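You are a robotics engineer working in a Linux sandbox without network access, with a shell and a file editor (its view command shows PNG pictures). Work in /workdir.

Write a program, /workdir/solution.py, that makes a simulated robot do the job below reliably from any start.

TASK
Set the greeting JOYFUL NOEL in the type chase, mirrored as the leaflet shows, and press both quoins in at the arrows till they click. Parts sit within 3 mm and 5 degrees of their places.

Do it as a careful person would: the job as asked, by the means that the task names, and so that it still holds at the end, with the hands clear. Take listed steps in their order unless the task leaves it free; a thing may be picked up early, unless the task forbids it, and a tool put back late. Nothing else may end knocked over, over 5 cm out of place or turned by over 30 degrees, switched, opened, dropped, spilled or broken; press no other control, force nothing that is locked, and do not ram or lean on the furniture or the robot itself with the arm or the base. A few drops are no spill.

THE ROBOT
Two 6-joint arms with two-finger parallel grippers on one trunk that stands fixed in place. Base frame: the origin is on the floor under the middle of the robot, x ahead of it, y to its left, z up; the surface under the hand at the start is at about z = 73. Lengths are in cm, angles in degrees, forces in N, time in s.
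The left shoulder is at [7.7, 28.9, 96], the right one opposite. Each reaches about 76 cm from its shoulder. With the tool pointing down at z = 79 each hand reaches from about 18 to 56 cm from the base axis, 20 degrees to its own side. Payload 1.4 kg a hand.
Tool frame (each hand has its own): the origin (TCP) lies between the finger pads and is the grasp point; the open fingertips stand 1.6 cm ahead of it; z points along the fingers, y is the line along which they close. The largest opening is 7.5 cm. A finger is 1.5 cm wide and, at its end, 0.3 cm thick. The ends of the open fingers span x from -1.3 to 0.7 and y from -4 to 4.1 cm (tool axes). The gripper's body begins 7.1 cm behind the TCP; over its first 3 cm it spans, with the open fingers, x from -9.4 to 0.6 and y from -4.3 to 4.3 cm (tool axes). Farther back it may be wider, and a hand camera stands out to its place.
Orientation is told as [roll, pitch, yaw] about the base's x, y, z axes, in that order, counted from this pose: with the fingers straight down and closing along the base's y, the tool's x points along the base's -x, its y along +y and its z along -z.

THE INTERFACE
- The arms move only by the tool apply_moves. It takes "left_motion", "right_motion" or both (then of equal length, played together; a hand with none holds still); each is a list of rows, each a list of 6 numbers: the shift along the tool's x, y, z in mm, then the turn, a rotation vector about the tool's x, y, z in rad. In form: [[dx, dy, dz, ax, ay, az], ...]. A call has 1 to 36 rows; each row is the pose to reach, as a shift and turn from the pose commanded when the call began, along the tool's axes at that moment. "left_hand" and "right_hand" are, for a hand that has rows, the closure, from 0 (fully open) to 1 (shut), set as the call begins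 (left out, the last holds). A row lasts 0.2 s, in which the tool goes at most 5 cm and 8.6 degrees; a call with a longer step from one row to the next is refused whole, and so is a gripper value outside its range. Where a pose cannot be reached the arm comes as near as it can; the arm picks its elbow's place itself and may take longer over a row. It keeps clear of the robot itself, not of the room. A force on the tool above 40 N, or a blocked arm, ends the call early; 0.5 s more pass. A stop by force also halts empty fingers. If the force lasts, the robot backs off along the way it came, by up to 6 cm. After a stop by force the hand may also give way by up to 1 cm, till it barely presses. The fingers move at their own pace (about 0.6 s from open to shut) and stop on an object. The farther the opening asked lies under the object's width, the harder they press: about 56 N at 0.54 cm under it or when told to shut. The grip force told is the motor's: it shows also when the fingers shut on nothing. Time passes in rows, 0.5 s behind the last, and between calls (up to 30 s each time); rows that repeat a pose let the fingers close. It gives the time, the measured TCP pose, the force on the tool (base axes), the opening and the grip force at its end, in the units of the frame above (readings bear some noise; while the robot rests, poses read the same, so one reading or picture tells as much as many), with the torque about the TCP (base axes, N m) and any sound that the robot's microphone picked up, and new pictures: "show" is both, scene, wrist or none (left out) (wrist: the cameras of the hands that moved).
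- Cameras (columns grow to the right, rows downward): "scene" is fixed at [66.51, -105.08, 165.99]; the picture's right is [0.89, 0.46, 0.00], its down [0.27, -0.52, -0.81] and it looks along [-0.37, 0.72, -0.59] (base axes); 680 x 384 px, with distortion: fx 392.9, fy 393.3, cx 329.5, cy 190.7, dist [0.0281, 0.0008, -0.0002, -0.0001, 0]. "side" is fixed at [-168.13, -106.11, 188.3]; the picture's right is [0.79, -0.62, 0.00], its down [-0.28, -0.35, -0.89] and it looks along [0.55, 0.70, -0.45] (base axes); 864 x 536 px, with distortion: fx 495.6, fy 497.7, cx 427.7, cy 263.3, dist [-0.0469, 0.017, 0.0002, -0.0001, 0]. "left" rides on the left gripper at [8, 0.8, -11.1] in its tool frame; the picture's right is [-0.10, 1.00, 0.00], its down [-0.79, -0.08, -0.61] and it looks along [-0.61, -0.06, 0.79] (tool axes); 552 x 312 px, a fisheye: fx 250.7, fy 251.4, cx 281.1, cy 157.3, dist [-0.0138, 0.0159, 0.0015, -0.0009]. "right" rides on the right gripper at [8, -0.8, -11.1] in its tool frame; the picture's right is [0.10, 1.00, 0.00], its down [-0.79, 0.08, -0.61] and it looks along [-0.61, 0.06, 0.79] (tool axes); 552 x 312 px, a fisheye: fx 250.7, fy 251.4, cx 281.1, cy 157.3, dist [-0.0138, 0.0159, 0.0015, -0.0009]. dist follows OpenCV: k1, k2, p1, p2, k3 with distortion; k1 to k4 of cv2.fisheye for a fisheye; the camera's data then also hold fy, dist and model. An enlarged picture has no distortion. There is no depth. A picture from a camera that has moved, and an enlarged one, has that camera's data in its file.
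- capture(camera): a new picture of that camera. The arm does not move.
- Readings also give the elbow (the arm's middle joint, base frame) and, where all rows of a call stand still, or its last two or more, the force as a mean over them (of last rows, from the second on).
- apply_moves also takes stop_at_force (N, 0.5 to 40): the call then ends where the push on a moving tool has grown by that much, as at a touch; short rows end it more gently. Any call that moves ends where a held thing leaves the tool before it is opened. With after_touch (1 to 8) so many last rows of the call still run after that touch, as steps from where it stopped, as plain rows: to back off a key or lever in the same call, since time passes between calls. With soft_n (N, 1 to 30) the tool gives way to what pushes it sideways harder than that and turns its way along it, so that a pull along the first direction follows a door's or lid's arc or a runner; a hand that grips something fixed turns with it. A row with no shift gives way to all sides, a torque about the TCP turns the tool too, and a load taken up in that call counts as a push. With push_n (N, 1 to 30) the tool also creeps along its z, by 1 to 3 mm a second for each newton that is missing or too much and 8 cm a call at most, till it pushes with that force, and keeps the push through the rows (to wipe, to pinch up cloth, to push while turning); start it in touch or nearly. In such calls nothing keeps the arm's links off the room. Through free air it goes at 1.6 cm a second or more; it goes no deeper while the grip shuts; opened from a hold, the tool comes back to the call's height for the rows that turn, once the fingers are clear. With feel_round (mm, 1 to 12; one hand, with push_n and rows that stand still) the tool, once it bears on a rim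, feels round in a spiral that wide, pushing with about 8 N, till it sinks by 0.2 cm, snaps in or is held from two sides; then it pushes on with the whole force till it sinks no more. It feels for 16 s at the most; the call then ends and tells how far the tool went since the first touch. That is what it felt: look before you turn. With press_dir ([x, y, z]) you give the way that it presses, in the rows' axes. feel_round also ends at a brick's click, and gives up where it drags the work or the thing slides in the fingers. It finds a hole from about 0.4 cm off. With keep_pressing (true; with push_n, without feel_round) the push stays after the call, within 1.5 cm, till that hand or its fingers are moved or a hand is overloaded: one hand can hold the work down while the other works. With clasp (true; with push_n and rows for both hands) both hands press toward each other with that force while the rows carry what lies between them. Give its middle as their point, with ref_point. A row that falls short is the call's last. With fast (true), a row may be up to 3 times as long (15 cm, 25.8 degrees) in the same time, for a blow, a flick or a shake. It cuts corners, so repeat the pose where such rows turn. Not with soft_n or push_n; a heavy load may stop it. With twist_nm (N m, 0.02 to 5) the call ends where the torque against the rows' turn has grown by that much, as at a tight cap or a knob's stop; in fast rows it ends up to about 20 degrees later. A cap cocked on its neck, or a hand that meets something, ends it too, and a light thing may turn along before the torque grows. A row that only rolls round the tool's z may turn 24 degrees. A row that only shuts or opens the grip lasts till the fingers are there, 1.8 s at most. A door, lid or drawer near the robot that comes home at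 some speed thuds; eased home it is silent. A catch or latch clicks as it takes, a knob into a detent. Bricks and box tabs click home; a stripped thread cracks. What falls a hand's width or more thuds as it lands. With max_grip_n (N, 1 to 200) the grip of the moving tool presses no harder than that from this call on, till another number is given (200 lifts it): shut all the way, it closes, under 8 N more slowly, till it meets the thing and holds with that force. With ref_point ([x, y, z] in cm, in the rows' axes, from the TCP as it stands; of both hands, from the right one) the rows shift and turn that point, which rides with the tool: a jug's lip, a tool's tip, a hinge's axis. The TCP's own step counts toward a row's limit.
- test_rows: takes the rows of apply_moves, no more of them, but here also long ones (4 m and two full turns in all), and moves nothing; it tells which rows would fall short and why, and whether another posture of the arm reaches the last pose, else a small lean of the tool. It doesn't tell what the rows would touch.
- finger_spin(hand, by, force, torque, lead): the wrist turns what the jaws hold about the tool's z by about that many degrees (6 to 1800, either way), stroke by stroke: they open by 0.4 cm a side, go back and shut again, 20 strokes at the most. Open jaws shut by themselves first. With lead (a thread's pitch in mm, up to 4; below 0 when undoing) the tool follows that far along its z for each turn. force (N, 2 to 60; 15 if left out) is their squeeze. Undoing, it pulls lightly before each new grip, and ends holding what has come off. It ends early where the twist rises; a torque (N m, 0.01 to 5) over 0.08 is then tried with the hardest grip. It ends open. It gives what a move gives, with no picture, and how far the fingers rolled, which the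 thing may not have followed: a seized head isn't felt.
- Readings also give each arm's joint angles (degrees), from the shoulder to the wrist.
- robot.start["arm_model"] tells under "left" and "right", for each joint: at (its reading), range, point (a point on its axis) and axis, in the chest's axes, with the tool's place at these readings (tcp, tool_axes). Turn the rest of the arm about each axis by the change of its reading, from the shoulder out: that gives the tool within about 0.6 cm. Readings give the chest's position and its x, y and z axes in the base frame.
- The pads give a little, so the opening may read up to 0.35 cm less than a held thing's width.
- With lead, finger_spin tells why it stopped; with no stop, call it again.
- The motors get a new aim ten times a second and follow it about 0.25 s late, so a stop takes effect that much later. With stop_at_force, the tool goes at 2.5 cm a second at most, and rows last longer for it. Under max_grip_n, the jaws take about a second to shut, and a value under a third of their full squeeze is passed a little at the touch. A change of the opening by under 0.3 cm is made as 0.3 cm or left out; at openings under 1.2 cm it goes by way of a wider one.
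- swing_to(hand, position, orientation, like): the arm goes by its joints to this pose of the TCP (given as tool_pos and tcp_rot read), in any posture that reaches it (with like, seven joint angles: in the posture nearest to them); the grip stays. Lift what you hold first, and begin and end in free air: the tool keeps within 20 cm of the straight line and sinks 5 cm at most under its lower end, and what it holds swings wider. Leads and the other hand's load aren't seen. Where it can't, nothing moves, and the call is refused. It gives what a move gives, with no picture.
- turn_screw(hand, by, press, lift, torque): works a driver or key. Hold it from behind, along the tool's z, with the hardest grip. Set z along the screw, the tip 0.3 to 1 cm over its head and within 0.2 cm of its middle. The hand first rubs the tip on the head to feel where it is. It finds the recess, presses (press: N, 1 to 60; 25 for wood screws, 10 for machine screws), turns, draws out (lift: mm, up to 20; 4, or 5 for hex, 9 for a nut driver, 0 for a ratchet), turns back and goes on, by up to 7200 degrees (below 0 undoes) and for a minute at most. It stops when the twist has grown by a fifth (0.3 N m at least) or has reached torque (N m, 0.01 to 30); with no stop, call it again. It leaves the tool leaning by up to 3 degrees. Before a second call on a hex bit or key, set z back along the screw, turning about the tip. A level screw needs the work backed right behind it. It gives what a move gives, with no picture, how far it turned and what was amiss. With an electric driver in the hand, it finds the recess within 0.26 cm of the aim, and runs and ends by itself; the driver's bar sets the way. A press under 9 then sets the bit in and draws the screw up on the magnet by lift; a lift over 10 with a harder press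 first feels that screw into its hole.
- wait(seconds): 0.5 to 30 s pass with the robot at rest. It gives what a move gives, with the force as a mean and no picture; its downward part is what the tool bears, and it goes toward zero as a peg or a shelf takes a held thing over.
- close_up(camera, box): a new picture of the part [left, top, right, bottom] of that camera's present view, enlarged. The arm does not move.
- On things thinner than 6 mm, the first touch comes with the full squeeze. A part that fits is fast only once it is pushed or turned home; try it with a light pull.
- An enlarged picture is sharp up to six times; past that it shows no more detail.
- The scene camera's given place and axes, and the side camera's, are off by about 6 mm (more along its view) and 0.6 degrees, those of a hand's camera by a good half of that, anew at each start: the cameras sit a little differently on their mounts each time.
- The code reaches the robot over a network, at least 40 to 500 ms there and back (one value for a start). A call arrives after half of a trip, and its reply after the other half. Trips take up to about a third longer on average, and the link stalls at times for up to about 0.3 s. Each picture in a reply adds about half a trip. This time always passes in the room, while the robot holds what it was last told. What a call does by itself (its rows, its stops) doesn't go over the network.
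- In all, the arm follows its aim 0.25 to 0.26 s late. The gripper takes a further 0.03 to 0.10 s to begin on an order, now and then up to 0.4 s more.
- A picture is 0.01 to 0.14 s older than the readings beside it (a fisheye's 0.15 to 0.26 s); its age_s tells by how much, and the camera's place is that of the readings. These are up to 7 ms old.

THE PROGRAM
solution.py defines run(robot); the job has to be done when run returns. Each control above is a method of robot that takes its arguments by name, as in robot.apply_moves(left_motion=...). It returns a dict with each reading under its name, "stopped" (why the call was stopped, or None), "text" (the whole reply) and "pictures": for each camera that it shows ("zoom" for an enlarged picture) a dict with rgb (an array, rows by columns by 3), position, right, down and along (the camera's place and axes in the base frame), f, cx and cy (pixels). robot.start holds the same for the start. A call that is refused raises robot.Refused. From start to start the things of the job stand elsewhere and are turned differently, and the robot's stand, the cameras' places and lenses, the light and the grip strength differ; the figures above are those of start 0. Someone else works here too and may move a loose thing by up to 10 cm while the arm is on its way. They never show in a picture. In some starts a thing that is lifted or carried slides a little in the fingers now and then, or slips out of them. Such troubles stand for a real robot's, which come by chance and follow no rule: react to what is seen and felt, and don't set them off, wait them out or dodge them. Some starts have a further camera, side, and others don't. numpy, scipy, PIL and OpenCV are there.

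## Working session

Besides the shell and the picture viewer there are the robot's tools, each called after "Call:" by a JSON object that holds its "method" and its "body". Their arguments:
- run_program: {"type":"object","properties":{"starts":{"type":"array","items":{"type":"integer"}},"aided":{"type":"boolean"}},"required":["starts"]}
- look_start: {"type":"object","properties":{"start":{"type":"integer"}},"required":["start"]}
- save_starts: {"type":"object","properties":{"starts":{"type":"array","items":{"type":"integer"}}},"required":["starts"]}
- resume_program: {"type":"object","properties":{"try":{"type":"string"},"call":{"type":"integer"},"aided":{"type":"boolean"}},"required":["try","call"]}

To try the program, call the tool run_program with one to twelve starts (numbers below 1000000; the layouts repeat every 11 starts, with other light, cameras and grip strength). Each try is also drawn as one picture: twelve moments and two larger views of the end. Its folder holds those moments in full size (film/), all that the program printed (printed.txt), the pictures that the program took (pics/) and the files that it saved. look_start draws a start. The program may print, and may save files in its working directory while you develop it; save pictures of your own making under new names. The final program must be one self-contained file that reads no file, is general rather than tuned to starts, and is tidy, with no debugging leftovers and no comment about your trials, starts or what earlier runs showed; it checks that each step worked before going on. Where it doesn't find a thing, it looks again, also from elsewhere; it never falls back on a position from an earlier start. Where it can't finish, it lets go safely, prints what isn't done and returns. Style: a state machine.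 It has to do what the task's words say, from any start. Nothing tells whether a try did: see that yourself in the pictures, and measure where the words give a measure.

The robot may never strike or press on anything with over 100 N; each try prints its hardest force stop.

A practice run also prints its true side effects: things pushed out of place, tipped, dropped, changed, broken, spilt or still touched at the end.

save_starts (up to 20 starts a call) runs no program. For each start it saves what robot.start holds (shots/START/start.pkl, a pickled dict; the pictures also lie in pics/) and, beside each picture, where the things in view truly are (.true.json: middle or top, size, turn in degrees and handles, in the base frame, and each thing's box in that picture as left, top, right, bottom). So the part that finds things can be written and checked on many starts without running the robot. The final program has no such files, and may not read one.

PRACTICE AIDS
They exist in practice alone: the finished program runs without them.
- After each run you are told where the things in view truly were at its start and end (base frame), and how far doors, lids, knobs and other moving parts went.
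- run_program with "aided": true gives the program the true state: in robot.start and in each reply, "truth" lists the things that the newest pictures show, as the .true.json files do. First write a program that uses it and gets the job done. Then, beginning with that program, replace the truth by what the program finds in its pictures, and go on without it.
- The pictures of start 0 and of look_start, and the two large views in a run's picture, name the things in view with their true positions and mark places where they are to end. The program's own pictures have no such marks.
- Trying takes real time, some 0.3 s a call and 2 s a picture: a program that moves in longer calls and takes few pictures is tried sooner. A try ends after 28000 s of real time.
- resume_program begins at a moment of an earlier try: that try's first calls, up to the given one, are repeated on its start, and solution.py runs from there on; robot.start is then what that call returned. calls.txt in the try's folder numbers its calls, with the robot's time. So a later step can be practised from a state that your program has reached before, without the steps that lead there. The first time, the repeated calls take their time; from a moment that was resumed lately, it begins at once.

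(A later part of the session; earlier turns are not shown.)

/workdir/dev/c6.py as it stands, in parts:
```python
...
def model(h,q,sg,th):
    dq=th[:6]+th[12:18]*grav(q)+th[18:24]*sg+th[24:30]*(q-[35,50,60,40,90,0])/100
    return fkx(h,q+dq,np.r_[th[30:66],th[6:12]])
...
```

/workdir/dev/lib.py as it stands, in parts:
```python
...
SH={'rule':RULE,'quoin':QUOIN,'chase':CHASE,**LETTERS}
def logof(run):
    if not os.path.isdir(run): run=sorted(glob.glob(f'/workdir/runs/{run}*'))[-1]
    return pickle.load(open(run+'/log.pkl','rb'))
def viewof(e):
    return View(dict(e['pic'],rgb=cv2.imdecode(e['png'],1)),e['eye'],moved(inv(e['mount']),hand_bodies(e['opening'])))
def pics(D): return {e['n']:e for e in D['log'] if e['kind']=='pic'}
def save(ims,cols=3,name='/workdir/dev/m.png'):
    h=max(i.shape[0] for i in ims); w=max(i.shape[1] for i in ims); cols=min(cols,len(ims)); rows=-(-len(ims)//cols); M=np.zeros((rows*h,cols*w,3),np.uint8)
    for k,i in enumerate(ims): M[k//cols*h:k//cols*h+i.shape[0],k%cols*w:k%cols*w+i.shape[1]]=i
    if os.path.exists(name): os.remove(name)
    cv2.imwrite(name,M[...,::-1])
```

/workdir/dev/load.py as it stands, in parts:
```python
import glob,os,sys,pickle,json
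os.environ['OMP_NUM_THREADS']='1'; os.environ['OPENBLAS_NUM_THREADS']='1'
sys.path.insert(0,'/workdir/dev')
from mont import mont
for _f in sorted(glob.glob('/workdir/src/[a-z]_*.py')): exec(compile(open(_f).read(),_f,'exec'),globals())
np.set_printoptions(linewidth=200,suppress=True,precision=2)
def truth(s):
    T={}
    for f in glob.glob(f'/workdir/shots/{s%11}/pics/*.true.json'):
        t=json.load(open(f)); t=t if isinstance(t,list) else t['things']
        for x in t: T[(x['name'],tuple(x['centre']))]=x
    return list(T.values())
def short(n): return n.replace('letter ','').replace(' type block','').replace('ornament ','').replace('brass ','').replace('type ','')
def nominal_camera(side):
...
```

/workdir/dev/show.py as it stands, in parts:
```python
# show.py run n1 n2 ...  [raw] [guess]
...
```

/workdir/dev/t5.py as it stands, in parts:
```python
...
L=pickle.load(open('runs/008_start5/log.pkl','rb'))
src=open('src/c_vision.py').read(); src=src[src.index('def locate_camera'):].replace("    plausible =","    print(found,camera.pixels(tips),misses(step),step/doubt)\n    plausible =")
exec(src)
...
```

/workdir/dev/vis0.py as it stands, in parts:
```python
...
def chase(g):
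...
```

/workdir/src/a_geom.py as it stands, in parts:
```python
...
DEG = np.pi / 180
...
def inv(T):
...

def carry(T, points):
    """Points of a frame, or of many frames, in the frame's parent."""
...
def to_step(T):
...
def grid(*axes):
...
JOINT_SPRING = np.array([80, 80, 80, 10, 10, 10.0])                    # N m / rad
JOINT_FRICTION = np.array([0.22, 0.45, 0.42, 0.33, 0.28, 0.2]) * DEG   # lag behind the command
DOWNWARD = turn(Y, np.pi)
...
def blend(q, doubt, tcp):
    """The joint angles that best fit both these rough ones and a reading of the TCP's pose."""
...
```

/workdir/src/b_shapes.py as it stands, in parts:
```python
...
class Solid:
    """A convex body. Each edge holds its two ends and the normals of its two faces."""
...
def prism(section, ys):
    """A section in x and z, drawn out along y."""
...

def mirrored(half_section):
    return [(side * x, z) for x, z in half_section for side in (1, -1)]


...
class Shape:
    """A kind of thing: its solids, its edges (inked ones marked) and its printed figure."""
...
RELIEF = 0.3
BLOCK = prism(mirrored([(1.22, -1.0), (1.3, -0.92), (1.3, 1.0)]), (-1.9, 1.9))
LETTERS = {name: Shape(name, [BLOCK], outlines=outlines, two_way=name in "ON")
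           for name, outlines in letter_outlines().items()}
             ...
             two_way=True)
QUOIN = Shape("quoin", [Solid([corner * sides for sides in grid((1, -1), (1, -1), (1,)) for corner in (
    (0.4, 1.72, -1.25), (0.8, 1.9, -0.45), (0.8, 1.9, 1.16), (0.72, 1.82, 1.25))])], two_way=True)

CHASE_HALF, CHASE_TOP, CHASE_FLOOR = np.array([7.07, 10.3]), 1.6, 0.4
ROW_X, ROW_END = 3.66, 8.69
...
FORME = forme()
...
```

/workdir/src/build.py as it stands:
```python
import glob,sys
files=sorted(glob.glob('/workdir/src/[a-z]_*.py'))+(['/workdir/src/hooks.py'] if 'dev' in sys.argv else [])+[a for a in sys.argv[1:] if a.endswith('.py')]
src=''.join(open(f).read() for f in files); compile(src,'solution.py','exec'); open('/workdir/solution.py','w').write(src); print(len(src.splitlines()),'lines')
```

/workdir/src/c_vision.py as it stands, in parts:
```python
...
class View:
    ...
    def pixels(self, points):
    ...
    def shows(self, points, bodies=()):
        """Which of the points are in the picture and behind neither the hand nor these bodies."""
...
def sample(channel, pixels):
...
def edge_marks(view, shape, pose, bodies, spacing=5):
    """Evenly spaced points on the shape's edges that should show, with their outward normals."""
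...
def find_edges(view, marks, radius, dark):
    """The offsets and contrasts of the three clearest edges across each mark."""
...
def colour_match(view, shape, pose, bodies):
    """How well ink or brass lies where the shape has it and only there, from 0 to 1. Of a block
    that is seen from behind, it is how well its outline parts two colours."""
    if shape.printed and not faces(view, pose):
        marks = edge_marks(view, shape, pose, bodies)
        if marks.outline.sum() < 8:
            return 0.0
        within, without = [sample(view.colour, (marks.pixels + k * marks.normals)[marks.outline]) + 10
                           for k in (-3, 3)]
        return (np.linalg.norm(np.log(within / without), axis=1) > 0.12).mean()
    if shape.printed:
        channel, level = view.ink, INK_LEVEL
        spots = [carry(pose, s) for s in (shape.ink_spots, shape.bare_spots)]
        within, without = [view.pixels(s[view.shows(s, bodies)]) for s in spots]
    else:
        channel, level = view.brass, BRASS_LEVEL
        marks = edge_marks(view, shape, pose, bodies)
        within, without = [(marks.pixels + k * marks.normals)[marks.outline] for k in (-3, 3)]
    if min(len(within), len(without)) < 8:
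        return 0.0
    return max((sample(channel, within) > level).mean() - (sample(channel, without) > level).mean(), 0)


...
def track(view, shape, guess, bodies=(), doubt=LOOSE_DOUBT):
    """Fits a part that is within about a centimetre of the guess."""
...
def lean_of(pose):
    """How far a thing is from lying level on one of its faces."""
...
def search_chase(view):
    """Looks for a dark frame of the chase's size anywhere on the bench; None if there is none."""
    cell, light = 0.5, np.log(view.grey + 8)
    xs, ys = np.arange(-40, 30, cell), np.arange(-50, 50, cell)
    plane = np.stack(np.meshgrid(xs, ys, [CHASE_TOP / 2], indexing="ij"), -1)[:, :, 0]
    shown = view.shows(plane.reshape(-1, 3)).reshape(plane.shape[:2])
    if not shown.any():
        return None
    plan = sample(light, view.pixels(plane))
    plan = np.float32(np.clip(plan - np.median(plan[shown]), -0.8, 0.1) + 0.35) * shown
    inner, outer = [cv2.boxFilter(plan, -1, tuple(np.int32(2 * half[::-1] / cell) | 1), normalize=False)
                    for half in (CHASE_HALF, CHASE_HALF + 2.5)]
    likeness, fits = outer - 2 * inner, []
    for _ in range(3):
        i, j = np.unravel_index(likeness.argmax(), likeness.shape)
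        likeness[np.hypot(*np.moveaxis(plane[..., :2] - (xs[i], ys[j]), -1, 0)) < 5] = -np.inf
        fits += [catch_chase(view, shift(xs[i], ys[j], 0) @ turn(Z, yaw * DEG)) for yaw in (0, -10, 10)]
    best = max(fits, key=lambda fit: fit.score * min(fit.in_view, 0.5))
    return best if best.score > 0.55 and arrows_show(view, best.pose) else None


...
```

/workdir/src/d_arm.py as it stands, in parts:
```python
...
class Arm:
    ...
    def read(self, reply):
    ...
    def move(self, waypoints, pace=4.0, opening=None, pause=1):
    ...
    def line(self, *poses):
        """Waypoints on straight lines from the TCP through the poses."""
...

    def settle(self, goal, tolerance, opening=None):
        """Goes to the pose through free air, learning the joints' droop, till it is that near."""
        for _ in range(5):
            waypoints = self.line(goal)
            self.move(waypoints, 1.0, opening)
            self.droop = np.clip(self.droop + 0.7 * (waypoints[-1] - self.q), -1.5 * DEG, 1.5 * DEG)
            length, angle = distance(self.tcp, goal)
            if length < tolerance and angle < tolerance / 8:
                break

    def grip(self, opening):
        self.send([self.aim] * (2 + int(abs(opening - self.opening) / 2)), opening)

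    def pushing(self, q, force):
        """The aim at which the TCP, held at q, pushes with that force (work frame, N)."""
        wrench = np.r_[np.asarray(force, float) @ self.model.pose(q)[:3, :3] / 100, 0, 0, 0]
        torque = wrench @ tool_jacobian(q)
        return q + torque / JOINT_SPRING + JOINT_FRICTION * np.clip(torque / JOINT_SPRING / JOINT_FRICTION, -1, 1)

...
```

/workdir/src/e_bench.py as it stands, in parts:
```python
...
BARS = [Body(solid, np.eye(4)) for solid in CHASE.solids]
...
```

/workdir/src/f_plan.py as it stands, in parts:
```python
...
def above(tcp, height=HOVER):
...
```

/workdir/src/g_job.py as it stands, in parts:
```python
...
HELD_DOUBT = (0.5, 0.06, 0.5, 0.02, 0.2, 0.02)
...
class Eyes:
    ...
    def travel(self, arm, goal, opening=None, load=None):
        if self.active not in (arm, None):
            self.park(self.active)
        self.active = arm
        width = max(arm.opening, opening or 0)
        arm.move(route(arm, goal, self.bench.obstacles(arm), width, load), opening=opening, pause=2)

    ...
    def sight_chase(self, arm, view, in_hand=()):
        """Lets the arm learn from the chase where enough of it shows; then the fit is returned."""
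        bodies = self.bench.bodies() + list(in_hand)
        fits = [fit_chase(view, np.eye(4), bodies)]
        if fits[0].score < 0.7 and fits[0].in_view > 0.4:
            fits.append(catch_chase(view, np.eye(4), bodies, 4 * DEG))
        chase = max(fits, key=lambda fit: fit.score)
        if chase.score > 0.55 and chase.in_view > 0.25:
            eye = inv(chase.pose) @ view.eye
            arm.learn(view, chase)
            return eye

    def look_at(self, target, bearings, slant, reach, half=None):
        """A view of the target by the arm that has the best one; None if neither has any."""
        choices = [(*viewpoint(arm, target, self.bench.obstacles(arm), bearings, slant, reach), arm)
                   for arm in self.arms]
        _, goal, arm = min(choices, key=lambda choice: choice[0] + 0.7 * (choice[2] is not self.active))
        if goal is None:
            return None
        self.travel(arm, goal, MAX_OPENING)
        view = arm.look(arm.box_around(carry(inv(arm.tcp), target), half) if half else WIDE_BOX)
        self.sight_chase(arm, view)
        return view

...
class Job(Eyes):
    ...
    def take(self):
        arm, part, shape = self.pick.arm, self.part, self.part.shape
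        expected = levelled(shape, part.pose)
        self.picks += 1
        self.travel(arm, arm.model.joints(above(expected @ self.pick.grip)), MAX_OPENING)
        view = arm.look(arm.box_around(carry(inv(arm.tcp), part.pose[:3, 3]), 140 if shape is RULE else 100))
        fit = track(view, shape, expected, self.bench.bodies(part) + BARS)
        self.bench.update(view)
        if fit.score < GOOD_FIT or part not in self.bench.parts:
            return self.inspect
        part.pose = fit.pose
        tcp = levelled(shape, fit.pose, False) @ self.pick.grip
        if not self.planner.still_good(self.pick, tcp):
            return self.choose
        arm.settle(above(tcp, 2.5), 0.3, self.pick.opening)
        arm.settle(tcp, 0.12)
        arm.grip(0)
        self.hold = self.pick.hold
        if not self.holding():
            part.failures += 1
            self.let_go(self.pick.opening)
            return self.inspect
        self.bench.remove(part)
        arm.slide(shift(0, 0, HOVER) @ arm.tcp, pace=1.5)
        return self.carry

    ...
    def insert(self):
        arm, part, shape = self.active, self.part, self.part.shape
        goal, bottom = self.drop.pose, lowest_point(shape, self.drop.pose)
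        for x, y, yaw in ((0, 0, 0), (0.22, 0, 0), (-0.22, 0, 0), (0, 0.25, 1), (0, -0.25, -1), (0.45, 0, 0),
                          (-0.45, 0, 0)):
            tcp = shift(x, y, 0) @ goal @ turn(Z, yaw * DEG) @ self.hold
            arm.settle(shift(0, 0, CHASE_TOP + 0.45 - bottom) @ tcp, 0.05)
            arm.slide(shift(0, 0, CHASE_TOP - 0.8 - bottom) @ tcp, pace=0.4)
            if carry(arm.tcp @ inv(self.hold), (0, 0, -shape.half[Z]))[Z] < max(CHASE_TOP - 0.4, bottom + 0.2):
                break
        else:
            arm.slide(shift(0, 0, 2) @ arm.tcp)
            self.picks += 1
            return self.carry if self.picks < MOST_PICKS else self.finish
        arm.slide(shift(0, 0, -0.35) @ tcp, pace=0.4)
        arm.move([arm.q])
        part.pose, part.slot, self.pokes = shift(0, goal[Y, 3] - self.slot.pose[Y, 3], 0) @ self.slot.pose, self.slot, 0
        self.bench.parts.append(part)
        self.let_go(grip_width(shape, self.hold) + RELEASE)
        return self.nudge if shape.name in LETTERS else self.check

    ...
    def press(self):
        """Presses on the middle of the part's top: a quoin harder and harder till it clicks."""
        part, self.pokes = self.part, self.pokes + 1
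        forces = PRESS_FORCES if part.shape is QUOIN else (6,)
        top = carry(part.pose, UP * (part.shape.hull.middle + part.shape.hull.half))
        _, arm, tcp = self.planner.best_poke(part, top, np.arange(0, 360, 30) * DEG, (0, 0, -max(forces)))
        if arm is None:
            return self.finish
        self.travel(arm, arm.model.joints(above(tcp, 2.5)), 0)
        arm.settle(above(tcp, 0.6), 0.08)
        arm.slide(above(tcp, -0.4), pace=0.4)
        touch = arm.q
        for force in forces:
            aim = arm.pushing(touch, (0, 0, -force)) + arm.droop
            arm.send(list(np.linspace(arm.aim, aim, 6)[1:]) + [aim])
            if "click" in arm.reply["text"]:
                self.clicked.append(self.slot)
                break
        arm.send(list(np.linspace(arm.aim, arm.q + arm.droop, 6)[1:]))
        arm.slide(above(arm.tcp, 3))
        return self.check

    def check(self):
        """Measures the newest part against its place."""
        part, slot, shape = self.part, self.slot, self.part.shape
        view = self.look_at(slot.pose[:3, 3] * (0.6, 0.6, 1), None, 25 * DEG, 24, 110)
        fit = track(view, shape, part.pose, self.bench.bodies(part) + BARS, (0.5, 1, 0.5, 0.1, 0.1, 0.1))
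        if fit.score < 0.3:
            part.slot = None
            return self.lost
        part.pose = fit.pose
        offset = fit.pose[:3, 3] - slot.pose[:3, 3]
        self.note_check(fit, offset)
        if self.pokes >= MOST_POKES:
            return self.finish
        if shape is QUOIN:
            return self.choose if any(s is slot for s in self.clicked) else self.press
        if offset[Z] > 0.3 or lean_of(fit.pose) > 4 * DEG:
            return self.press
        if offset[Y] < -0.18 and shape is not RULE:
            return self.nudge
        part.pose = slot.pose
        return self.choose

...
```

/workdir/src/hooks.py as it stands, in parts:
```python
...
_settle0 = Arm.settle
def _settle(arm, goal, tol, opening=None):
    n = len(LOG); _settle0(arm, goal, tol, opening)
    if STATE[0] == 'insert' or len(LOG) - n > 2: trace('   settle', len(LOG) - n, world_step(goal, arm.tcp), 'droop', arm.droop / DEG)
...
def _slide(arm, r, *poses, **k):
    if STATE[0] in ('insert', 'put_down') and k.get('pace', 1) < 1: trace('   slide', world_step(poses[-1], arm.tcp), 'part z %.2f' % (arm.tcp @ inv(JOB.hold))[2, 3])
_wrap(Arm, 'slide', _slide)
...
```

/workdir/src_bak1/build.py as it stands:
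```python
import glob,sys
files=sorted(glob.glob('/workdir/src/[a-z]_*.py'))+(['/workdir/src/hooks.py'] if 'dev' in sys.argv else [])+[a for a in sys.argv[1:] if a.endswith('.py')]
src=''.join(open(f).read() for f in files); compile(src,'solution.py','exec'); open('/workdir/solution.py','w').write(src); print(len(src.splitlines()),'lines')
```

```bash
cd /workdir
python - <<'E'
s=open('src/a_geom.py').read()
s=s.replace("np.array([0.22, 0.45, 0.42, 0.33, 0.28, 0.2]) * DEG ","np.array([0.11, 0.4, 0.12, 0.13, 0.12, 0.09]) * DEG ")
open('src/a_geom.py','w').write(s)
s=open('src/b_shapes.py').read()
s=s.replace("""BLOCK = prism(mirrored([(1.22, -1.0), (1.3, -0.92), (1.3, 1.0)]), (-1.9, 1.9))
""","""BLOCK = tapered((1.2, 1.8, -1.0), (1.3, 1.9, -0.87), (1.3, 1.9, 1.0))
""")
s=s.replace('''def mirrored(half_section):
    return [(side * x, z) for x, z in half_section for side in (1, -1)]
''','''def tapered(*corners):
    """A body with a rectangular section at the height of each of these corners."""
    return Solid([corner * sides for corner in corners for sides in grid((1, -1), (1, -1), (1,))])
''')
old=s[s.index('QUOIN = Shape('):s.index("CHASE_HALF,")]
s=s.replace(old,'''QUOIN = Shape("quoin", [tapered((0.4, 1.72, -1.25), (0.8, 1.9, -0.45), (0.8, 1.9, 1.16), (0.72, 1.82, 1.25))],
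              two_way=True)

''')
s=s.replace("np.array([7.07, 10.3]), 1.6, 0.4","np.array([7.07, 10.3]), 1.6, 0.55")
open('src/b_shapes.py','w').write(s)
s=open('src/c_vision.py').read()
s=s.replace("""    return max((sample(channel, within) > level).mean() - (sample(channel, without) > level).mean(), 0)
""","""    within, without = sample(channel, within), sample(channel, without)
    level = np.clip((np.median(within) + np.median(without)) / 2, 0.3 * level, level)
    return max((within > level).mean() - (without > level).mean(), 0)
""")
open('src/c_vision.py','w').write(s)
s=open('src/d_arm.py').read()
old=s[s.index("    def settle("):s.index("    def grip(")]
new='''    def settle(self, goal, tolerance=0.25, opening=None):
        """Goes to the pose through free air, making up for the joints' droop if it falls short."""
        for _ in range(4):
            waypoints = self.line(goal)
            self.move(waypoints, 1.0, opening)
            if np.linalg.norm((self.tcp - goal)[:3, 3] * (1, 1, 0.7)) < tolerance:
                break
            self.droop = np.clip(self.droop + 0.4 * (waypoints[-1] - self.q), -1.5 * DEG, 1.5 * DEG)

'''
s=s.replace(old,new)
s=s.replace("return q + torque / JOINT_SPRING + JOINT_FRICTION * np.clip(torque / JOINT_SPRING / JOINT_FRICTION, -1, 1)","return q + torque / JOINT_SPRING + np.clip(torque / JOINT_SPRING, -JOINT_FRICTION, JOINT_FRICTION)")
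open('src/d_arm.py','w').write(s)
s=open('src/g_job.py').read()
s=s.replace("        self.active = arm\n        width","        self.active, arm.droop = arm, 0.5 * arm.droop\n        width")
s=s.replace("if chase.score > 0.55 and chase.in_view > 0.25:","if chase.score > (0.55 if len(arm.model.sights) < 6 else 0.45) and chase.in_view > 0.25:")
s=s.replace("arm.settle(above(tcp, 2.5), 0.3, self.pick.opening)\n        arm.settle(tcp, 0.12)","arm.settle(above(tcp, 2.5), 0.35, self.pick.opening)\n        arm.settle(tcp)")
s=s.replace("@ tcp, 0.05)","@ tcp, 0.2)").replace("arm.settle(tcp, 0.12)","arm.settle(tcp)").replace("above(tcp, 0.6), 0.08)","above(tcp, 0.6), 0.2)")
s=s.replace("lean_of(fit.pose) > 4 * DEG","lean_of(fit.pose) > 6 * DEG").replace("choice[0] + 0.7 * (choice[2]","choice[0] + 1.5 * (choice[2]")
open('src/g_job.py','w').write(s)
E
grep -n mirrored src/*.py | head; python src/build.py dev; cat > dev/t2.py <<'E'
exec(open('/workdir/dev/lib.py').read())
P=pics(logof('013')); e=P[28]; v=viewof(e)
v.eye=e['mount']; G=e['mount']@e['guess']
f=track(v,LETTERS['L'],G,(),HELD_DOUBT); print(f.score,to_step(inv(G)@f.pose)*[10,10,10,57,57,57],colour_match(v,f.shape,f.pose,()))
for n in (29,30,31):
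    e=P[n]; v=viewof(e); f=track(v,LETTERS['L'],FORME[0].pose,BARS,(0.5, 1, 0.5, 0.1, 0.1, 0.1)); print(f.score,to_step(inv(FORME[0].pose)@f.pose)*[10,10,10,57,57,57])
E
python dev/t2.py
```

```text
src/a_geom.py:1:"""Sets JOYFUL NOEL, mirrored, in the type chase and locks both rows with the quoins.
src/b_shapes.py:55:    """The raised figures as they stand on the blocks, that is mirrored."""
1856 lines
0.28422444183313755 [-0.06  0.96 -2.36  0.66  0.46  0.09] 0.375
0.9861111111111112 [-0.21 -0.    0.18  0.46  1.04 -0.07]
1.0 [ 1.84  1.09  0.73 -1.4  -2.58 -0.59]
0.9722222222222222 [-0.6   0.53 -0.19  0.39  1.08 -0.06]
```

Call:
{"method": "run_program", "body": {"starts": [0]}}

```text
start 0: the program ran to its end; ended at 139 s after 74 calls; force stops 0; side effects: none; picture: runs/019_start0/film.png
truly, at the start (base frame, cm): letter j type block middle [55.9, 11.5, 75.1], turned 15.0 degrees; letter o type block middle [66.3, -7.5, 75.1], turned -19.0 degrees; letter y type block middle [44.9, 13.9, 75.1], turned -12.0 degrees; letter f type block middle [39.0, -23.2, 74.9], turned -116.0 degrees; letter u type block middle [52.2, -22.5, 75.1], turned -54.0 degrees; letter l type block middle [65.5, 16.6, 75.1], turned 4.0 degrees; star type block middle [64.1, -22.3, 75.1], turned -122.0 degrees; letter n type block middle [38.8, 8.2, 74.8], turned 98.0 degrees; letter o type block middle [65.5, 1.5, 75.1], turned 7.0 degrees; letter e type block middle [43.9, 0.2, 75.1], turned 120.0 degrees; letter l type block middle [44.6, -30.1, 75.1], turned 0.0 degrees; star type block middle [42.3, -5.4, 75.1], turned -138.0 degrees; ornament rule middle [56.7, 24.5, 75.1], turned -22.0 degrees; brass quoin middle [58.1, -27.9, 74.7], turned 53.0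 degrees; brass quoin middle [65.3, -34.1, 74.7], turned -22.0 degrees; type chase middle [54.7, -7.0, 74.7], turned -90.0 degrees
truly, at the end (base frame, cm): letter j type block middle [55.9, 11.5, 75.1], turned 15.0 degrees; letter o type block middle [66.3, -7.5, 75.1], turned -19.0 degrees; letter y type block middle [44.9, 13.9, 75.1], turned -12.0 degrees; letter f type block middle [39.0, -23.2, 74.9], turned -116.0 degrees; letter u type block middle [52.2, -22.5, 75.1], turned -54.0 degrees; letter l type block middle [65.5, 16.6, 75.1], turned 4.0 degrees; star type block middle [64.1, -22.3, 75.1], turned -122.0 degrees; letter n type block middle [38.8, 8.2, 74.8], turned 98.0 degrees; letter o type block middle [65.5, 1.5, 75.1], turned 7.0 degrees; letter e type block middle [43.9, 0.2, 75.1], turned 120.0 degrees; letter l type block middle [44.6, -30.1, 75.1], turned 0.0 degrees; star type block middle [42.3, -5.4, 75.1], turned -138.0 degrees; ornament rule middle [56.7, 24.5, 75.1], turned -22.0 degrees; brass quoin middle [58.1, -27.9, 74.7], turned 53.0 degrees; brass quoin middle [65.3, -34.1, 74.7], turned -22.0 degrees; type chase middle [54.7, -7.0, 74.7], turned -90.0 degrees
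Traceback (most recent call last):
  File "solution.py", line 1849, in _run
    try: state = state()
                 ~~~~~^^
  File "solution.py", line 1607, in take
    arm.settle(tcp)
    ~~~~~~~~~~^^^^^
TypeError: _settle() missing 1 required positional argument: 'tol'
```

```bash
cd /workdir; cat runs/019_start0/trace.txt | cut -c1-220
```

```text
GET_READY t0 #0 
SURVEY t68 #14 
SEARCH t121 #26 []
CHOOSE t121 #26 E(-10.72,7.11,0.83|120 t1)0.75 O(10.79,8.43,1.01|7 t0)0.63 star(-12.46,1.46,1.15|-138 t2)0.72 O(11.56,-0.50,1.14|161 t0)0.72 U(-2.56,-15.55,1.02|-55 t2)0.70 quoin(3.43,-20.59,0.86|-128 t89)0.67 star(9.35,
TAKE t121 #26 L(-10.20,-23.06,1.05|-1 t1) right 1.6 (-10.2,-22.5,0.7 y89 p36 r0) open 4.8
   track #27 L s0.83 v1.00 [-0.79  2.42  1.52  0.25  0.51  0.15]
Traceback (most recent call last):
  File "solution.py", line 1849, in _run
    try: state = state()
                 ~~~~~^^
  File "solution.py", line 1607, in take
    arm.settle(tcp)
    ~~~~~~~~~~^^^^^
TypeError: _settle() missing 1 required positional argument: 'tol'

END real 107 s, 27 pictures, 33 moves
```

```bash
cd /workdir; sed -i 's/def _settle(arm, goal, tol, opening=None)/def _settle(arm, goal, tol=0.25, opening=None)/' src/hooks.py; python src/build.py dev
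```

```text
1856 lines
```

Call:
{"method": "run_program", "body": {"starts": [0]}}

```text
start 0: the program ran to its end; ended at 436 s after 252 calls; force stops 0; side effects: gr j is still touched; picture: runs/020_start0/film.png
truly, at the start (base frame, cm): letter j type block middle [55.9, 11.5, 75.1], turned 15.0 degrees; letter o type block middle [66.3, -7.5, 75.1], turned -19.0 degrees; letter y type block middle [44.9, 13.9, 75.1], turned -12.0 degrees; letter f type block middle [39.0, -23.2, 74.9], turned -116.0 degrees; letter u type block middle [52.2, -22.5, 75.1], turned -54.0 degrees; letter l type block middle [65.5, 16.6, 75.1], turned 4.0 degrees; star type block middle [64.1, -22.3, 75.1], turned -122.0 degrees; letter n type block middle [38.8, 8.2, 74.8], turned 98.0 degrees; letter o type block middle [65.5, 1.5, 75.1], turned 7.0 degrees; letter e type block middle [43.9, 0.2, 75.1], turned 120.0 degrees; letter l type block middle [44.6, -30.1, 75.1], turned 0.0 degrees; star type block middle [42.3, -5.4, 75.1], turned -138.0 degrees; ornament rule middle [56.7, 24.5, 75.1], turned -22.0 degrees; brass quoin middle [58.1, -27.9, 74.7], turned 53.0 degrees; brass quoin middle [65.3, -34.1, 74.7], turned -22.0 degrees; type chase middle [54.7, -7.0, 74.7], turned -90.0 degrees
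truly, at the end (base frame, cm): letter j type block middle [26.8, 60.8, 97.9], turned 141.0 degrees; letter o type block middle [58.4, -10.0, 75.6], turned 90.0 degrees; letter y type block middle [58.4, -7.4, 75.6], turned -90.0 degrees; letter f type block middle [58.4, -4.8, 75.6], turned -90.0 degrees; letter u type block middle [58.4, -2.2, 75.6], turned -90.0 degrees; letter l type block middle [65.5, 16.6, 75.1], turned 4.0 degrees; star type block middle [64.1, -22.3, 75.1], turned -122.0 degrees; letter n type block middle [38.8, 8.2, 74.8], turned 97.0 degrees; letter o type block middle [65.5, 1.5, 75.1], turned 7.0 degrees; letter e type block middle [43.9, 0.2, 75.1], turned 120.0 degrees; letter l type block middle [58.3, 0.4, 75.6], turned -90.0 degrees; star type block middle [42.3, -5.4, 75.1], turned -138.0 degrees; ornament rule middle [56.7, 24.5, 75.1], turned -22.0 degrees; brass quoin middle [58.1, -27.9, 74.7], turned 53.0 degrees; brass quoin middle [65.3, -34.1, 74.7], turned -22.0 degrees
Not set: J, quoin, rule, star, L, E, O, N, star, quoin
```

```bash
cd /workdir; cat runs/020_start0/trace.txt | cut -c1-170
```

```text
GET_READY t0 #0 
SURVEY t71 #14 
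SEARCH t119 #26 []
CHOOSE t119 #26 E(-10.70,7.16,0.92|120 t0)0.73 O(10.78,8.43,1.02|-173 t0)0.61 U(-2.57,-15.51,1.02|-55 t5)0.71 O(11.50,-0.51,1.22|-19 t1)0.61 star(-12.53,1.51,1.16|-138 t1
TAKE t119 #26 L(-10.12,-23.14,1.05|-1 t0) right 1.6 (-10.1,-22.5,0.7 y89 p35 r0) open 4.8
   track #27 L s0.83 v1.00 [-0.57  4.6   1.64  0.39  0.42  0.25]
   grip 0.00 -> 2.50 56.0
CARRY t143 #27 
   track #28 L s0.00 v0.91 [ 0.52 -0.07 -2.29 -0.08  1.73  0.  ]
   learn #28 r s0.86 v0.30 [-0.67 -0.02 -0.43 -0.06 -0.02 -0.12] -> [-0.26 -0.02  0.11 -0.08  0.03 -0.06]
INSERT t147 #28 L(3.66,6.52,1.55|-90 t0) (4.2,6.5,1.2 y-0 p35 r0) cost 0.1
   settle 1 [-0.95  0.07 -0.94  0.01  0.28  0.08] droop [0. 0. 0. 0. 0. 0.]
   slide [ 0.44  0.73  2.72  0.2  -0.12  0.01] part z 2.07
   slide [ 0.42  0.29  1.78  0.18 -0.08  0.  ] part z 1.38
   grip 3.10 -> 3.09 0.2
NUDGE t156 #28 
CHECK t164 #28 
   learn #29 r s0.68 v0.84 [ 0.01  0.47 -0.45 -0.   -0.14 -0.04] -> [ 0.01  0.09 -0.1   0.03 -0.1  -0.03]
   track #29 L s0.96 v1.00 [-0.27  0.52 -0.13  1.04 -0.19 -0.01]
   CHECK L [-0.27  0.52 -0.13] lean 1.1 L(3.63,7.44,1.54|-90 t1)
TAKE t168 #29 U(-2.57,-15.51,1.02|-55 t5) right 1.5 (-3.1,-15.9,0.7 y35 p25 r-1) open 4.8
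   track #30 U s0.00 v1.00 [-0.28  1.06  0.03 -0.97 -0.19  2.76]
INSPECT t175 #30 U(-2.57,-15.51,1.02|-55 t5) 0.21
   learn #31 r s0.88 v0.26 [-1.01  1.39 -0.1   0.14 -0.01  0.1 ] -> [-0.65  0.85 -0.38  0.17  0.11  0.14]
LOST t179 #31 U(-2.57,-15.51,1.02|-55 t5) 0.04
SEARCH t179 #31 ['U']
TAKE t187 #33 U(-11.01,-18.05,1.03|-55 t0) right 1.9 (-10.7,-17.8,0.9 y35 p30 r0) open 3.8
   track #34 U s0.82 v1.00 [-0.45  2.55  1.1   0.48  0.    0.6 ]
   grip 0.00 -> 2.50 55.7
CARRY t198 #34 
   track #35 U s0.26 v0.88 [-0.36  0.09 -0.05 -0.48 -0.05  0.02]
   learn #35 r s0.99 v0.34 [-0.65 -0.66  0.57  0.14  0.17  0.16] -> [-0.61 -0.62  0.55  0.15  0.2   0.15]
INSERT t201 #35 U(3.66,3.92,1.55|-90 t0) (4.1,3.9,1.4 y-0 p30 r0) cost 0.1
   settle 1 [-1.59 -0.16  1.22  0.24  0.24  0.07] droop [0. 0. 0. 0. 0. 0.]
   slide [-1.97 -0.08 -0.63 -0.13  0.44  0.08] part z 1.73
   slide [-0.72 -1.04  3.1  -0.12  0.25  0.08] part z 1.51
   grip 3.10 -> 3.09 0.1
NUDGE t210 #35 
CHECK t217 #35 
   learn #36 r s0.69 v0.86 [ 0.39 -0.31 -0.06  0.11 -0.01 -0.04] -> [ 0.21 -0.17 -0.05  0.09 -0.03 -0.03]
   track #36 U s0.94 v0.99 [ 0.84  0.29 -0.01  1.2  -0.72 -0.26]
   CHECK U [ 0.84  0.29 -0.01] lean 1.4 U(3.74,4.82,1.55|-90 t1)
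TAKE t222 #36 F(-15.68,-15.97,0.94|-119 t21) right 2.4 (-15.6,-15.9,0.6 y-38 p44 r10) open 6.0 SKEW
   track #37 F s0.93 v1.00 [-0.96 -1.22 -0.22 -0.68  0.42 -0.37]
   grip 0.00 -> 2.50 56.1
CARRY t236 #37 
   track #38 F s0.24 v0.90 [ 4.94  0.04  0.1  -0.1   8.17 -0.17]
   learn #38 r s0.98 v0.33 [-0.73  0.4   0.31  0.16  0.15  0.29] -> [-0.63  0.36  0.35  0.13  0.2   0.23]
INSERT t239 #38 F(3.66,1.32,1.55|-90 t0) (3.6,1.3,1.2 y-0 p25 r0) cost 0.2
   settle 1 [-0.31  0.44 -1.88 -0.04  0.17 -0.2 ] droop [ 0.01 -0.07 -0.06  0.08  0.07  0.07]
   slide [ 1.68 -0.24  7.76  0.08 -0.24 -0.05] part z 2.58
   settle 1 [ 0.09  0.67 -0.45 -0.04  0.07  0.  ] droop [ 0.01 -0.07 -0.06  0.08  0.07  0.07]
   slide [ 1.92  0.16  1.76  0.15 -0.49 -0.2 ] part z 1.98
   slide [ 1.23  1.75  6.94  0.15 -0.5  -0.1 ] part z 1.90
   grip 3.10 -> 3.09 0.0
NUDGE t252 #38 
CHECK t258 #38 
   learn #39 r s0.68 v0.79 [ 0.09  0.14 -0.4   0.03 -0.1   0.01] -> [ 0.06  0.08 -0.29  0.04 -0.1   0.01]
   track #39 F s0.98 v0.88 [-0.15  0.47  0.25  1.25  0.25  0.19]
   CHECK F [-0.15  0.47  0.25] lean 1.3 F(3.64,2.24,1.58|-90 t1)
TAKE t263 #39 Y(-9.97,20.81,1.25|-11 t0) right 1.5 (-10.1,20.2,0.9 y79 p30 r0) open 4.8
   track #40 Y s0.66 v1.00 [-0.07  2.73  1.79 -0.02  0.19 -0.22]
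   grip 0.00 -> 2.50 55.7
CARRY t278 #40 
   track #41 Y s0.37 v0.78 [-1.17  0.01 -3.19 -0.1   0.01  0.2 ]
   learn #41 r s0.96 v0.32 [-0.94 -0.55  1.08 -0.21  0.71 -0.32] -> [-0.68 -0.22  0.62 -0.18  0.59 -0.25]
INSERT t282 #41 Y(3.66,-1.28,1.55|-90 t0) (3.1,-1.3,0.9 y0 p30 r-0) cost 0.1
   settle 1 [-1.17 -0.15 -1.45 -0.01  0.24  0.11] droop [ 0. -0. -0.  0.  0.  0.]
   slide [-0.84  0.72 -0.84 -0.07  0.26  0.07] part z 1.71
   slide [-0.31 -0.35  2.66 -0.08  0.3   0.07] part z 1.46
   grip 3.10 -> 3.09 0.0
NUDGE t291 #41 
CHECK t298 #41 
   learn #42 r s0.67 v0.74 [-0.23 -0.27 -1.93 -0.18  1.07  0.02] -> [-0.24 -0.26 -1.8  -0.19  1.04  0.01]
   track #42 Y s0.97 v0.97 [ 0.89  0.44  0.03  1.37 -1.1  -0.26]
   CHECK Y [0.89 0.44 0.03] lean 1.8 Y(3.75,-0.37,1.55|-90 t2)
TAKE t302 #42 O(11.50,-0.51,1.22|-19 t1) right 2.6 (11.0,-0.3,1.5 y-19 p45 r-0) open 6.0
   track #43 O s0.70 v1.00 [ 0.93  0.53  0.74 -0.01 -0.08  0.08]
   grip 0.00 -> 3.67 55.9
CARRY t321 #43 
   track #44 O s0.49 v0.88 [ 0.47  0.05 -0.51  0.2  -0.08 -0.25]
   learn #44 r s0.72 v0.55 [ 0.35  0.24  0.57  0.1   0.11 -0.03] -> [ 0.16  0.14  0.18  0.08  0.04 -0.07]
INSERT t326 #44 O(3.66,-3.88,1.80|90 t0) (3.7,-4.4,2.1 y90 p45 r0) cost 0.5
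   settle 2 [ 0.22  0.35 -2.69 -0.11  0.11  0.12] droop [-0.01 -0.46  0.69 -0.42 -0.11  0.03]
   slide [ 0.66  1.14  0.29  0.42 -0.31 -0.23] part z 1.84
   slide [ 0.66  0.74  3.44  0.51 -0.29 -0.23] part z 1.81
   grip 4.30 -> 4.26 0.1
NUDGE t336 #44 
CHECK t346 #44 
   learn #45 r s0.65 v0.70 [-0.18  0.   -1.97 -0.15  1.08 -0.  ] -> [-0.21 -0.   -1.82 -0.15  1.04 -0.01]
   track #45 O s0.97 v1.00 [ 0.33  0.2   1.06  1.4   0.03 -0.1 ]
   CHECK O [0.33 0.2  1.06] lean 1.4 O(3.69,-2.99,1.66|-90 t1)
TAKE t350 #45 J(1.26,18.46,1.05|15 t1) left 2.6 (1.1,19.1,0.8 y-75 p20 r1) open 4.8
   track #46 J s0.84 v1.00 [-0.68 -0.45 -0.62 -0.37 -0.1   0.  ]
   grip 0.00 -> 2.50 56.2
CARRY t368 #46 
   track #47 J s0.64 v0.82 [ 0.3  -0.19 -3.68  0.02 -0.01  0.32]
PUT_DOWN t371 #47 J(-26.00,-12.00,0.10|75 t0) (-26.5,-11.9,-0.5 y-15 p20 r-0) cost 1.3
   INTERRUPTED out of reach open 2.5 (-26.6,-11.8,3.5 y-15 p20 r-0)
   interrupted: out of reach
RECOVER t374 #47 
CARRY t375 #47 
   track #48 J s0.58 v0.83 [ 0.1   0.1  -0.17 -0.17  0.18 -0.11]
PUT_DOWN t377 #48 J(-26.00,-12.00,0.10|75 t0) (-26.5,-11.9,-0.5 y-15 p20 r-0) cost 1.6
   INTERRUPTED out of reach open 2.5 (-26.6,-11.9,3.4 y-15 p20 r-0)
   interrupted: out of reach
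RECOVER t379 #48 
CARRY t380 #48 
   track #49 J s0.70 v0.78 [-1.76 -0.23  2.01  0.35 -0.73  0.23]
PUT_DOWN t382 #49 J(-26.00,-12.00,0.10|75 t0) (-26.7,-11.8,-0.4 y-15 p19 r0) cost 1.6
   INTERRUPTED out of reach open 2.5 (-26.5,-12.0,3.3 y-15 p20 r0)
   interrupted: out of reach
RECOVER t384 #49 
CARRY t386 #49 
   track #50 J s0.48 v0.82 [ 1.85  0.14 -2.1  -0.08  0.79  0.03]
PUT_DOWN t387 #50 J(-26.00,-12.00,0.10|60 t0) (-26.4,-11.8,-0.5 y-30 p20 r-0) cost 1.5
   INTERRUPTED out of reach open 2.5 (-26.6,-11.6,2.5 y-29 p20 r0)
   interrupted: out of reach
RECOVER t389 #50 
CARRY t391 #50 
   track #51 J s0.61 v0.82 [-0.07  0.02  0.08 -0.07 -0.13 -0.1 ]
PUT_DOWN t392 #51 J(-26.00,-12.00,0.10|75 t0) (-26.5,-11.9,-0.5 y-15 p20 r-0) cost 1.6
   INTERRUPTED out of reach open 2.5 (-26.4,-11.7,3.4 y-15 p20 r0)
   interrupted: out of reach
RECOVER t395 #51 
CARRY t396 #51 
   track #52 J s0.66 v0.78 [-1.83 -0.21  2.13  0.3  -0.61  0.23]
PUT_DOWN t398 #52 J(-26.00,-12.00,0.10|75 t0) (-26.7,-11.8,-0.3 y-14 p19 r0) cost 1.6
   INTERRUPTED out of reach open 2.5 (-26.5,-11.8,3.5 y-15 p20 r0)
   interrupted: out of reach
RECOVER t400 #52 
CARRY t401 #52 
   track #53 J s0.59 v0.80 [ 1.91  0.21 -2.19 -0.23  0.8  -0.21]
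PUT_DOWN t403 #53 J(-26.00,-12.00,0.10|60 t0) (-26.4,-11.8,-0.5 y-30 p20 r-0) cost 1.5
   INTERRUPTED out of reach open 2.5 (-26.6,-11.6,2.7 y-29 p20 r0)
   interrupted: out of reach
RECOVER t405 #53 
CARRY t407 #53 
   track #54 J s0.74 v0.82 [-0.34 -0.04  0.45  0.11 -0.19 -0.06]
PUT_DOWN t409 #54 J(-26.00,-4.00,0.10|105 t0) (-26.5,-4.1,-0.5 y15 p20 r0) cost 1.6
   INTERRUPTED out of reach open 2.5 (-26.4,-4.3,3.4 y15 p20 r-0)
   interrupted: out of reach
RECOVER t411 #54 
CARRY t413 #54 
   track #55 J s0.62 v0.78 [-1.74 -0.23  1.95 -0.04 -0.77 -0.09]
PUT_DOWN t415 #55 J(-26.00,-12.00,0.10|75 t0) (-26.7,-11.8,-0.3 y-15 p19 r0) cost 1.6
   INTERRUPTED out of reach open 2.5 (-26.4,-12.0,3.5 y-14 p20 r0)
   interrupted: out of reach
RECOVER t417 #55 
CARRY t419 #55 
   track #56 J s0.64 v0.82 [ 2.    0.29 -2.25 -0.23  1.06  0.09]
PUT_DOWN t420 #56 J(-26.00,-12.00,0.10|75 t0) (-26.5,-11.9,-0.5 y-15 p20 r-0) cost 1.5
   INTERRUPTED out of reach open 2.5 (-26.6,-11.7,3.3 y-15 p19 r0)
   interrupted: out of reach
RECOVER t422 #56 
CARRY t424 #56 
   track #57 J s0.61 v0.82 [-0.    0.03 -0.06  0.02 -0.19 -0.09]
PUT_DOWN t425 #57 J(-26.00,-12.00,0.10|75 t0) (-26.5,-11.9,-0.5 y-15 p20 r-0) cost 1.6
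   INTERRUPTED out of reach open 2.5 (-26.5,-12.1,3.4 y-15 p21 r-1)
   interrupted: out of reach
RECOVER t428 #57 
FINISH t429 #57 
END real 388 s, 57 pictures, 164 moves
```

```bash
cd /workdir; cat > dev/t2.py <<'E'
exec(open('/workdir/dev/lib.py').read())
P=pics(logof(sys.argv[1])); ims=[]
for n in map(int,sys.argv[2:]):
    e=P[n]; v=viewof(e); s,T,sc=[f for f in e['fits'] if f[0]!='chase'][-1]
    u=v.pixels((v.eye@T)[:3,3]).astype(int); h=int(2.3*v.focal/np.linalg.norm(T[:3,3])); u=u.clip(h,551-h); k=520/(2*h)
    g=v.colour[u[1]-h:u[1]+h,u[0]-h:u[0]+h]; im=cv2.resize(np.uint8(255*np.clip(g/np.quantile(g,.9),0,1)**.7),(520,520),interpolation=cv2.INTER_CUBIC)
    for col,TT in (((255,0,255),e['guess']),((0,255,0),T)):
        for p in edge_marks(v,SH[s],v.eye@TT,(),4).pixels: cv2.circle(im,tuple(np.int32((p+.5-u+h)*k)),1,col,-1)
    cv2.putText(im,'#%d %.2f'%(n,sc),(5,18),0,.6,(0,255,255),2); ims.append(im)
save(ims)
E
python dev/t2.py 020 28 35 38 41 44 47
```

```text
(no output)
```

View /workdir/dev/m.png

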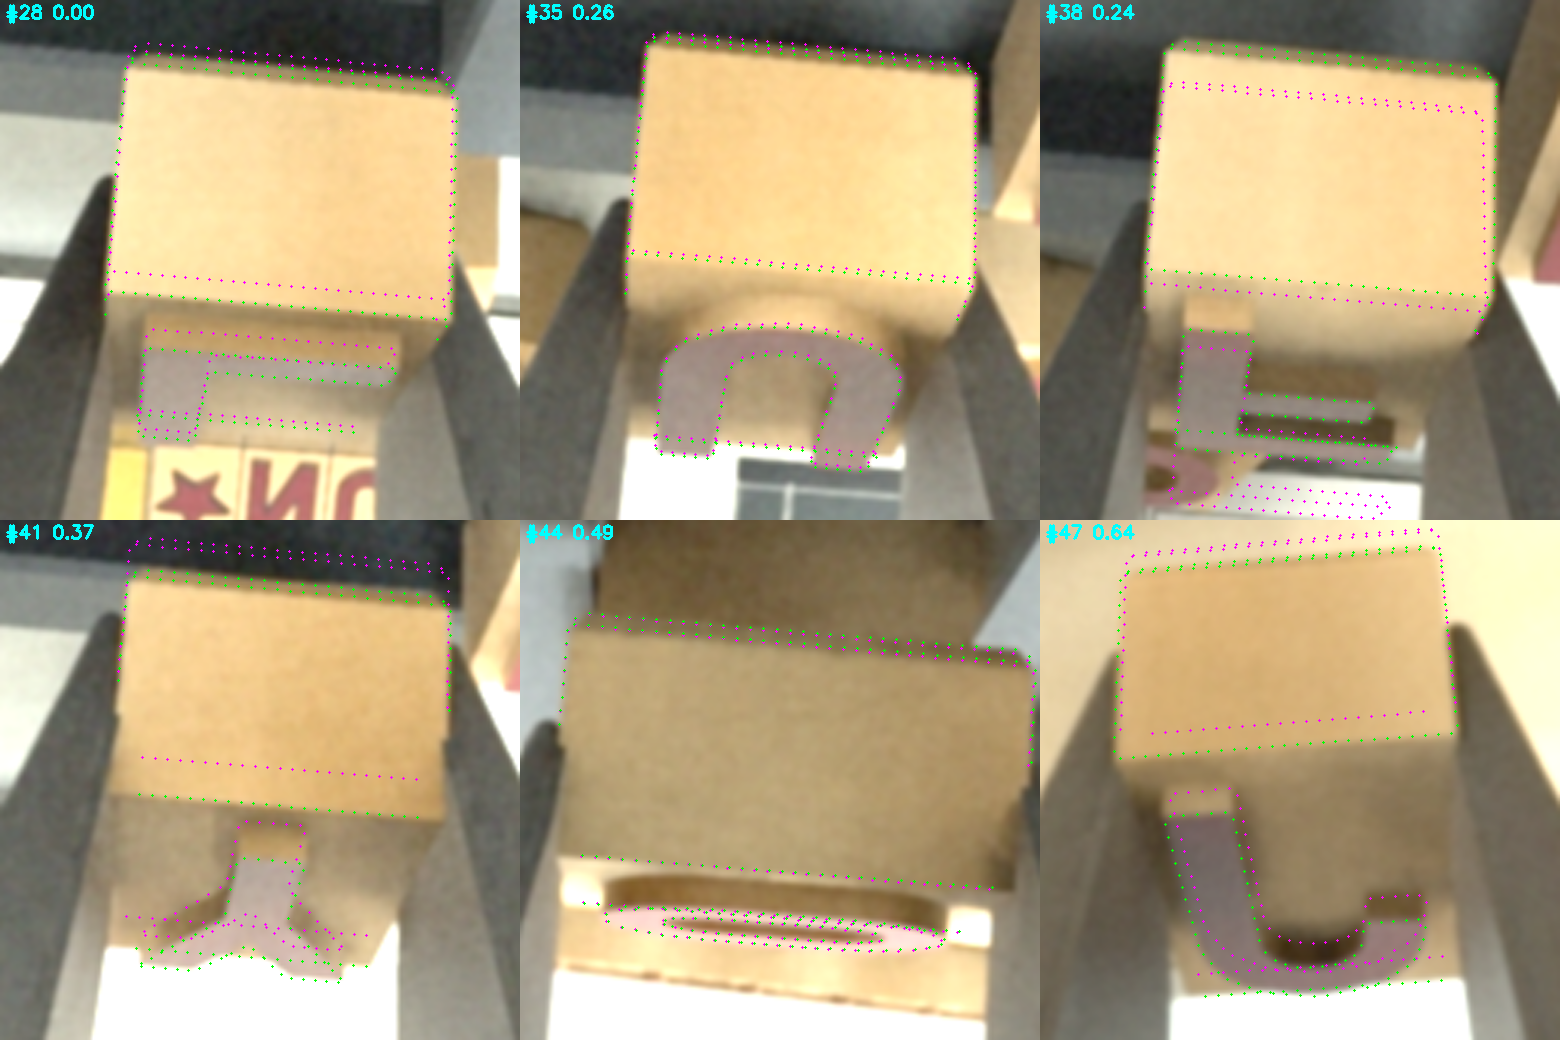

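```bash
cd /workdir; cat > dev/t3.py <<'E'
exec(open('/workdir/dev/lib.py').read())
P=pics(logof('020'))
for n in (28,35,38,41,44,47,48):
    e=P[n]; v=viewof(e); s,T,sc=[f for f in e['fits'] if f[0]!='chase'][-1]; sh=SH[s]; T=v.eye@T
    m=edge_marks(v,sh,T,()); off,con=find_edges(v,m,3,False); ok=((np.abs(off)<1)&(con>.01)).any(1)
    w,b=[sample(v.ink,v.pixels(x[v.shows(x)])) for x in (carry(T,sh.ink_spots),carry(T,sh.bare_spots))]
    print(n,s,'%.2f'%sc,'ink edges %.2f body %.2f'%(ok[m.inked].mean(),ok[~m.inked].mean()),'colour %.2f'%colour_match(v,sh,T,()),len(w),np.quantile(w,[.1,.5,.9]),np.quantile(b,[.1,.5,.9]),np.median(con[m.inked,0]),np.median(con[~m.inked,0]))
M=[e for e in logof('020')['log'] if e['kind']=='move' and e['state']=='put_down']
print(M[0]['aims']/DEG,M[0]['q']/DEG)
E
python dev/t3.py; grep -n -i -B1 -A1 "reach" runs/020_start0/calls.txt | head; ls runs/020_start0
```

```text
28 L 0.00 ink edges 0.67 body 0.75 colour 0.00 40 [-0.02  0.01  0.03] [-0.12 -0.09 -0.07] 0.019665573 0.23958898
35 U 0.26 ink edges 0.90 body 0.55 colour 0.52 56 [0.02 0.06 0.12] [-0.11 -0.09 -0.05] 0.032835014 0.2708814
38 F 0.24 ink edges 0.89 body 0.81 colour 0.34 50 [0.   0.04 0.1 ] [-0.13 -0.09 -0.05] 0.030840605 0.2946636
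41 Y 0.37 ink edges 0.79 body 0.61 colour 0.76 29 [0.04 0.07 0.09] [-0.1  -0.08 -0.06] 0.031376913 0.22235984
44 O 0.49 ink edges 0.92 body 0.55 colour 0.96 60 [0.09 0.14 0.2 ] [-0.11 -0.02  0.08] 0.054413162 0.119764894
47 J 0.64 ink edges 0.96 body 0.73 colour 0.88 40 [0.05 0.11 0.19] [-0.11 -0.09 -0.07] 0.0377726 0.14437978
48 J 0.58 ink edges 0.85 body 0.73 colour 0.92 40 [0.05 0.12 0.18] [-0.11 -0.09 -0.05] 0.040419877 0.12497854
[[-66.89  64.14  48.28  55.49 -15.53 -54.13]
 [-66.76  64.76  49.06  54.39 -15.45 -54.08]
 [-66.74  65.31  49.42  53.53 -15.48 -54.16]
 [-66.72  65.86  49.78  52.66 -15.52 -54.24]
 [-66.7   66.47  50.01  51.85 -15.55 -54.31]
 [-66.68  67.08  50.25  51.05 -15.58 -54.39]
 [-66.68  67.08  50.25  51.05 -15.58 -54.39]] [-66.83  63.5   49.54  54.64 -15.25 -53.84]
calls.txt
film
film.png
log.pkl
pics
printed.txt
solution.py
trace.txt
```

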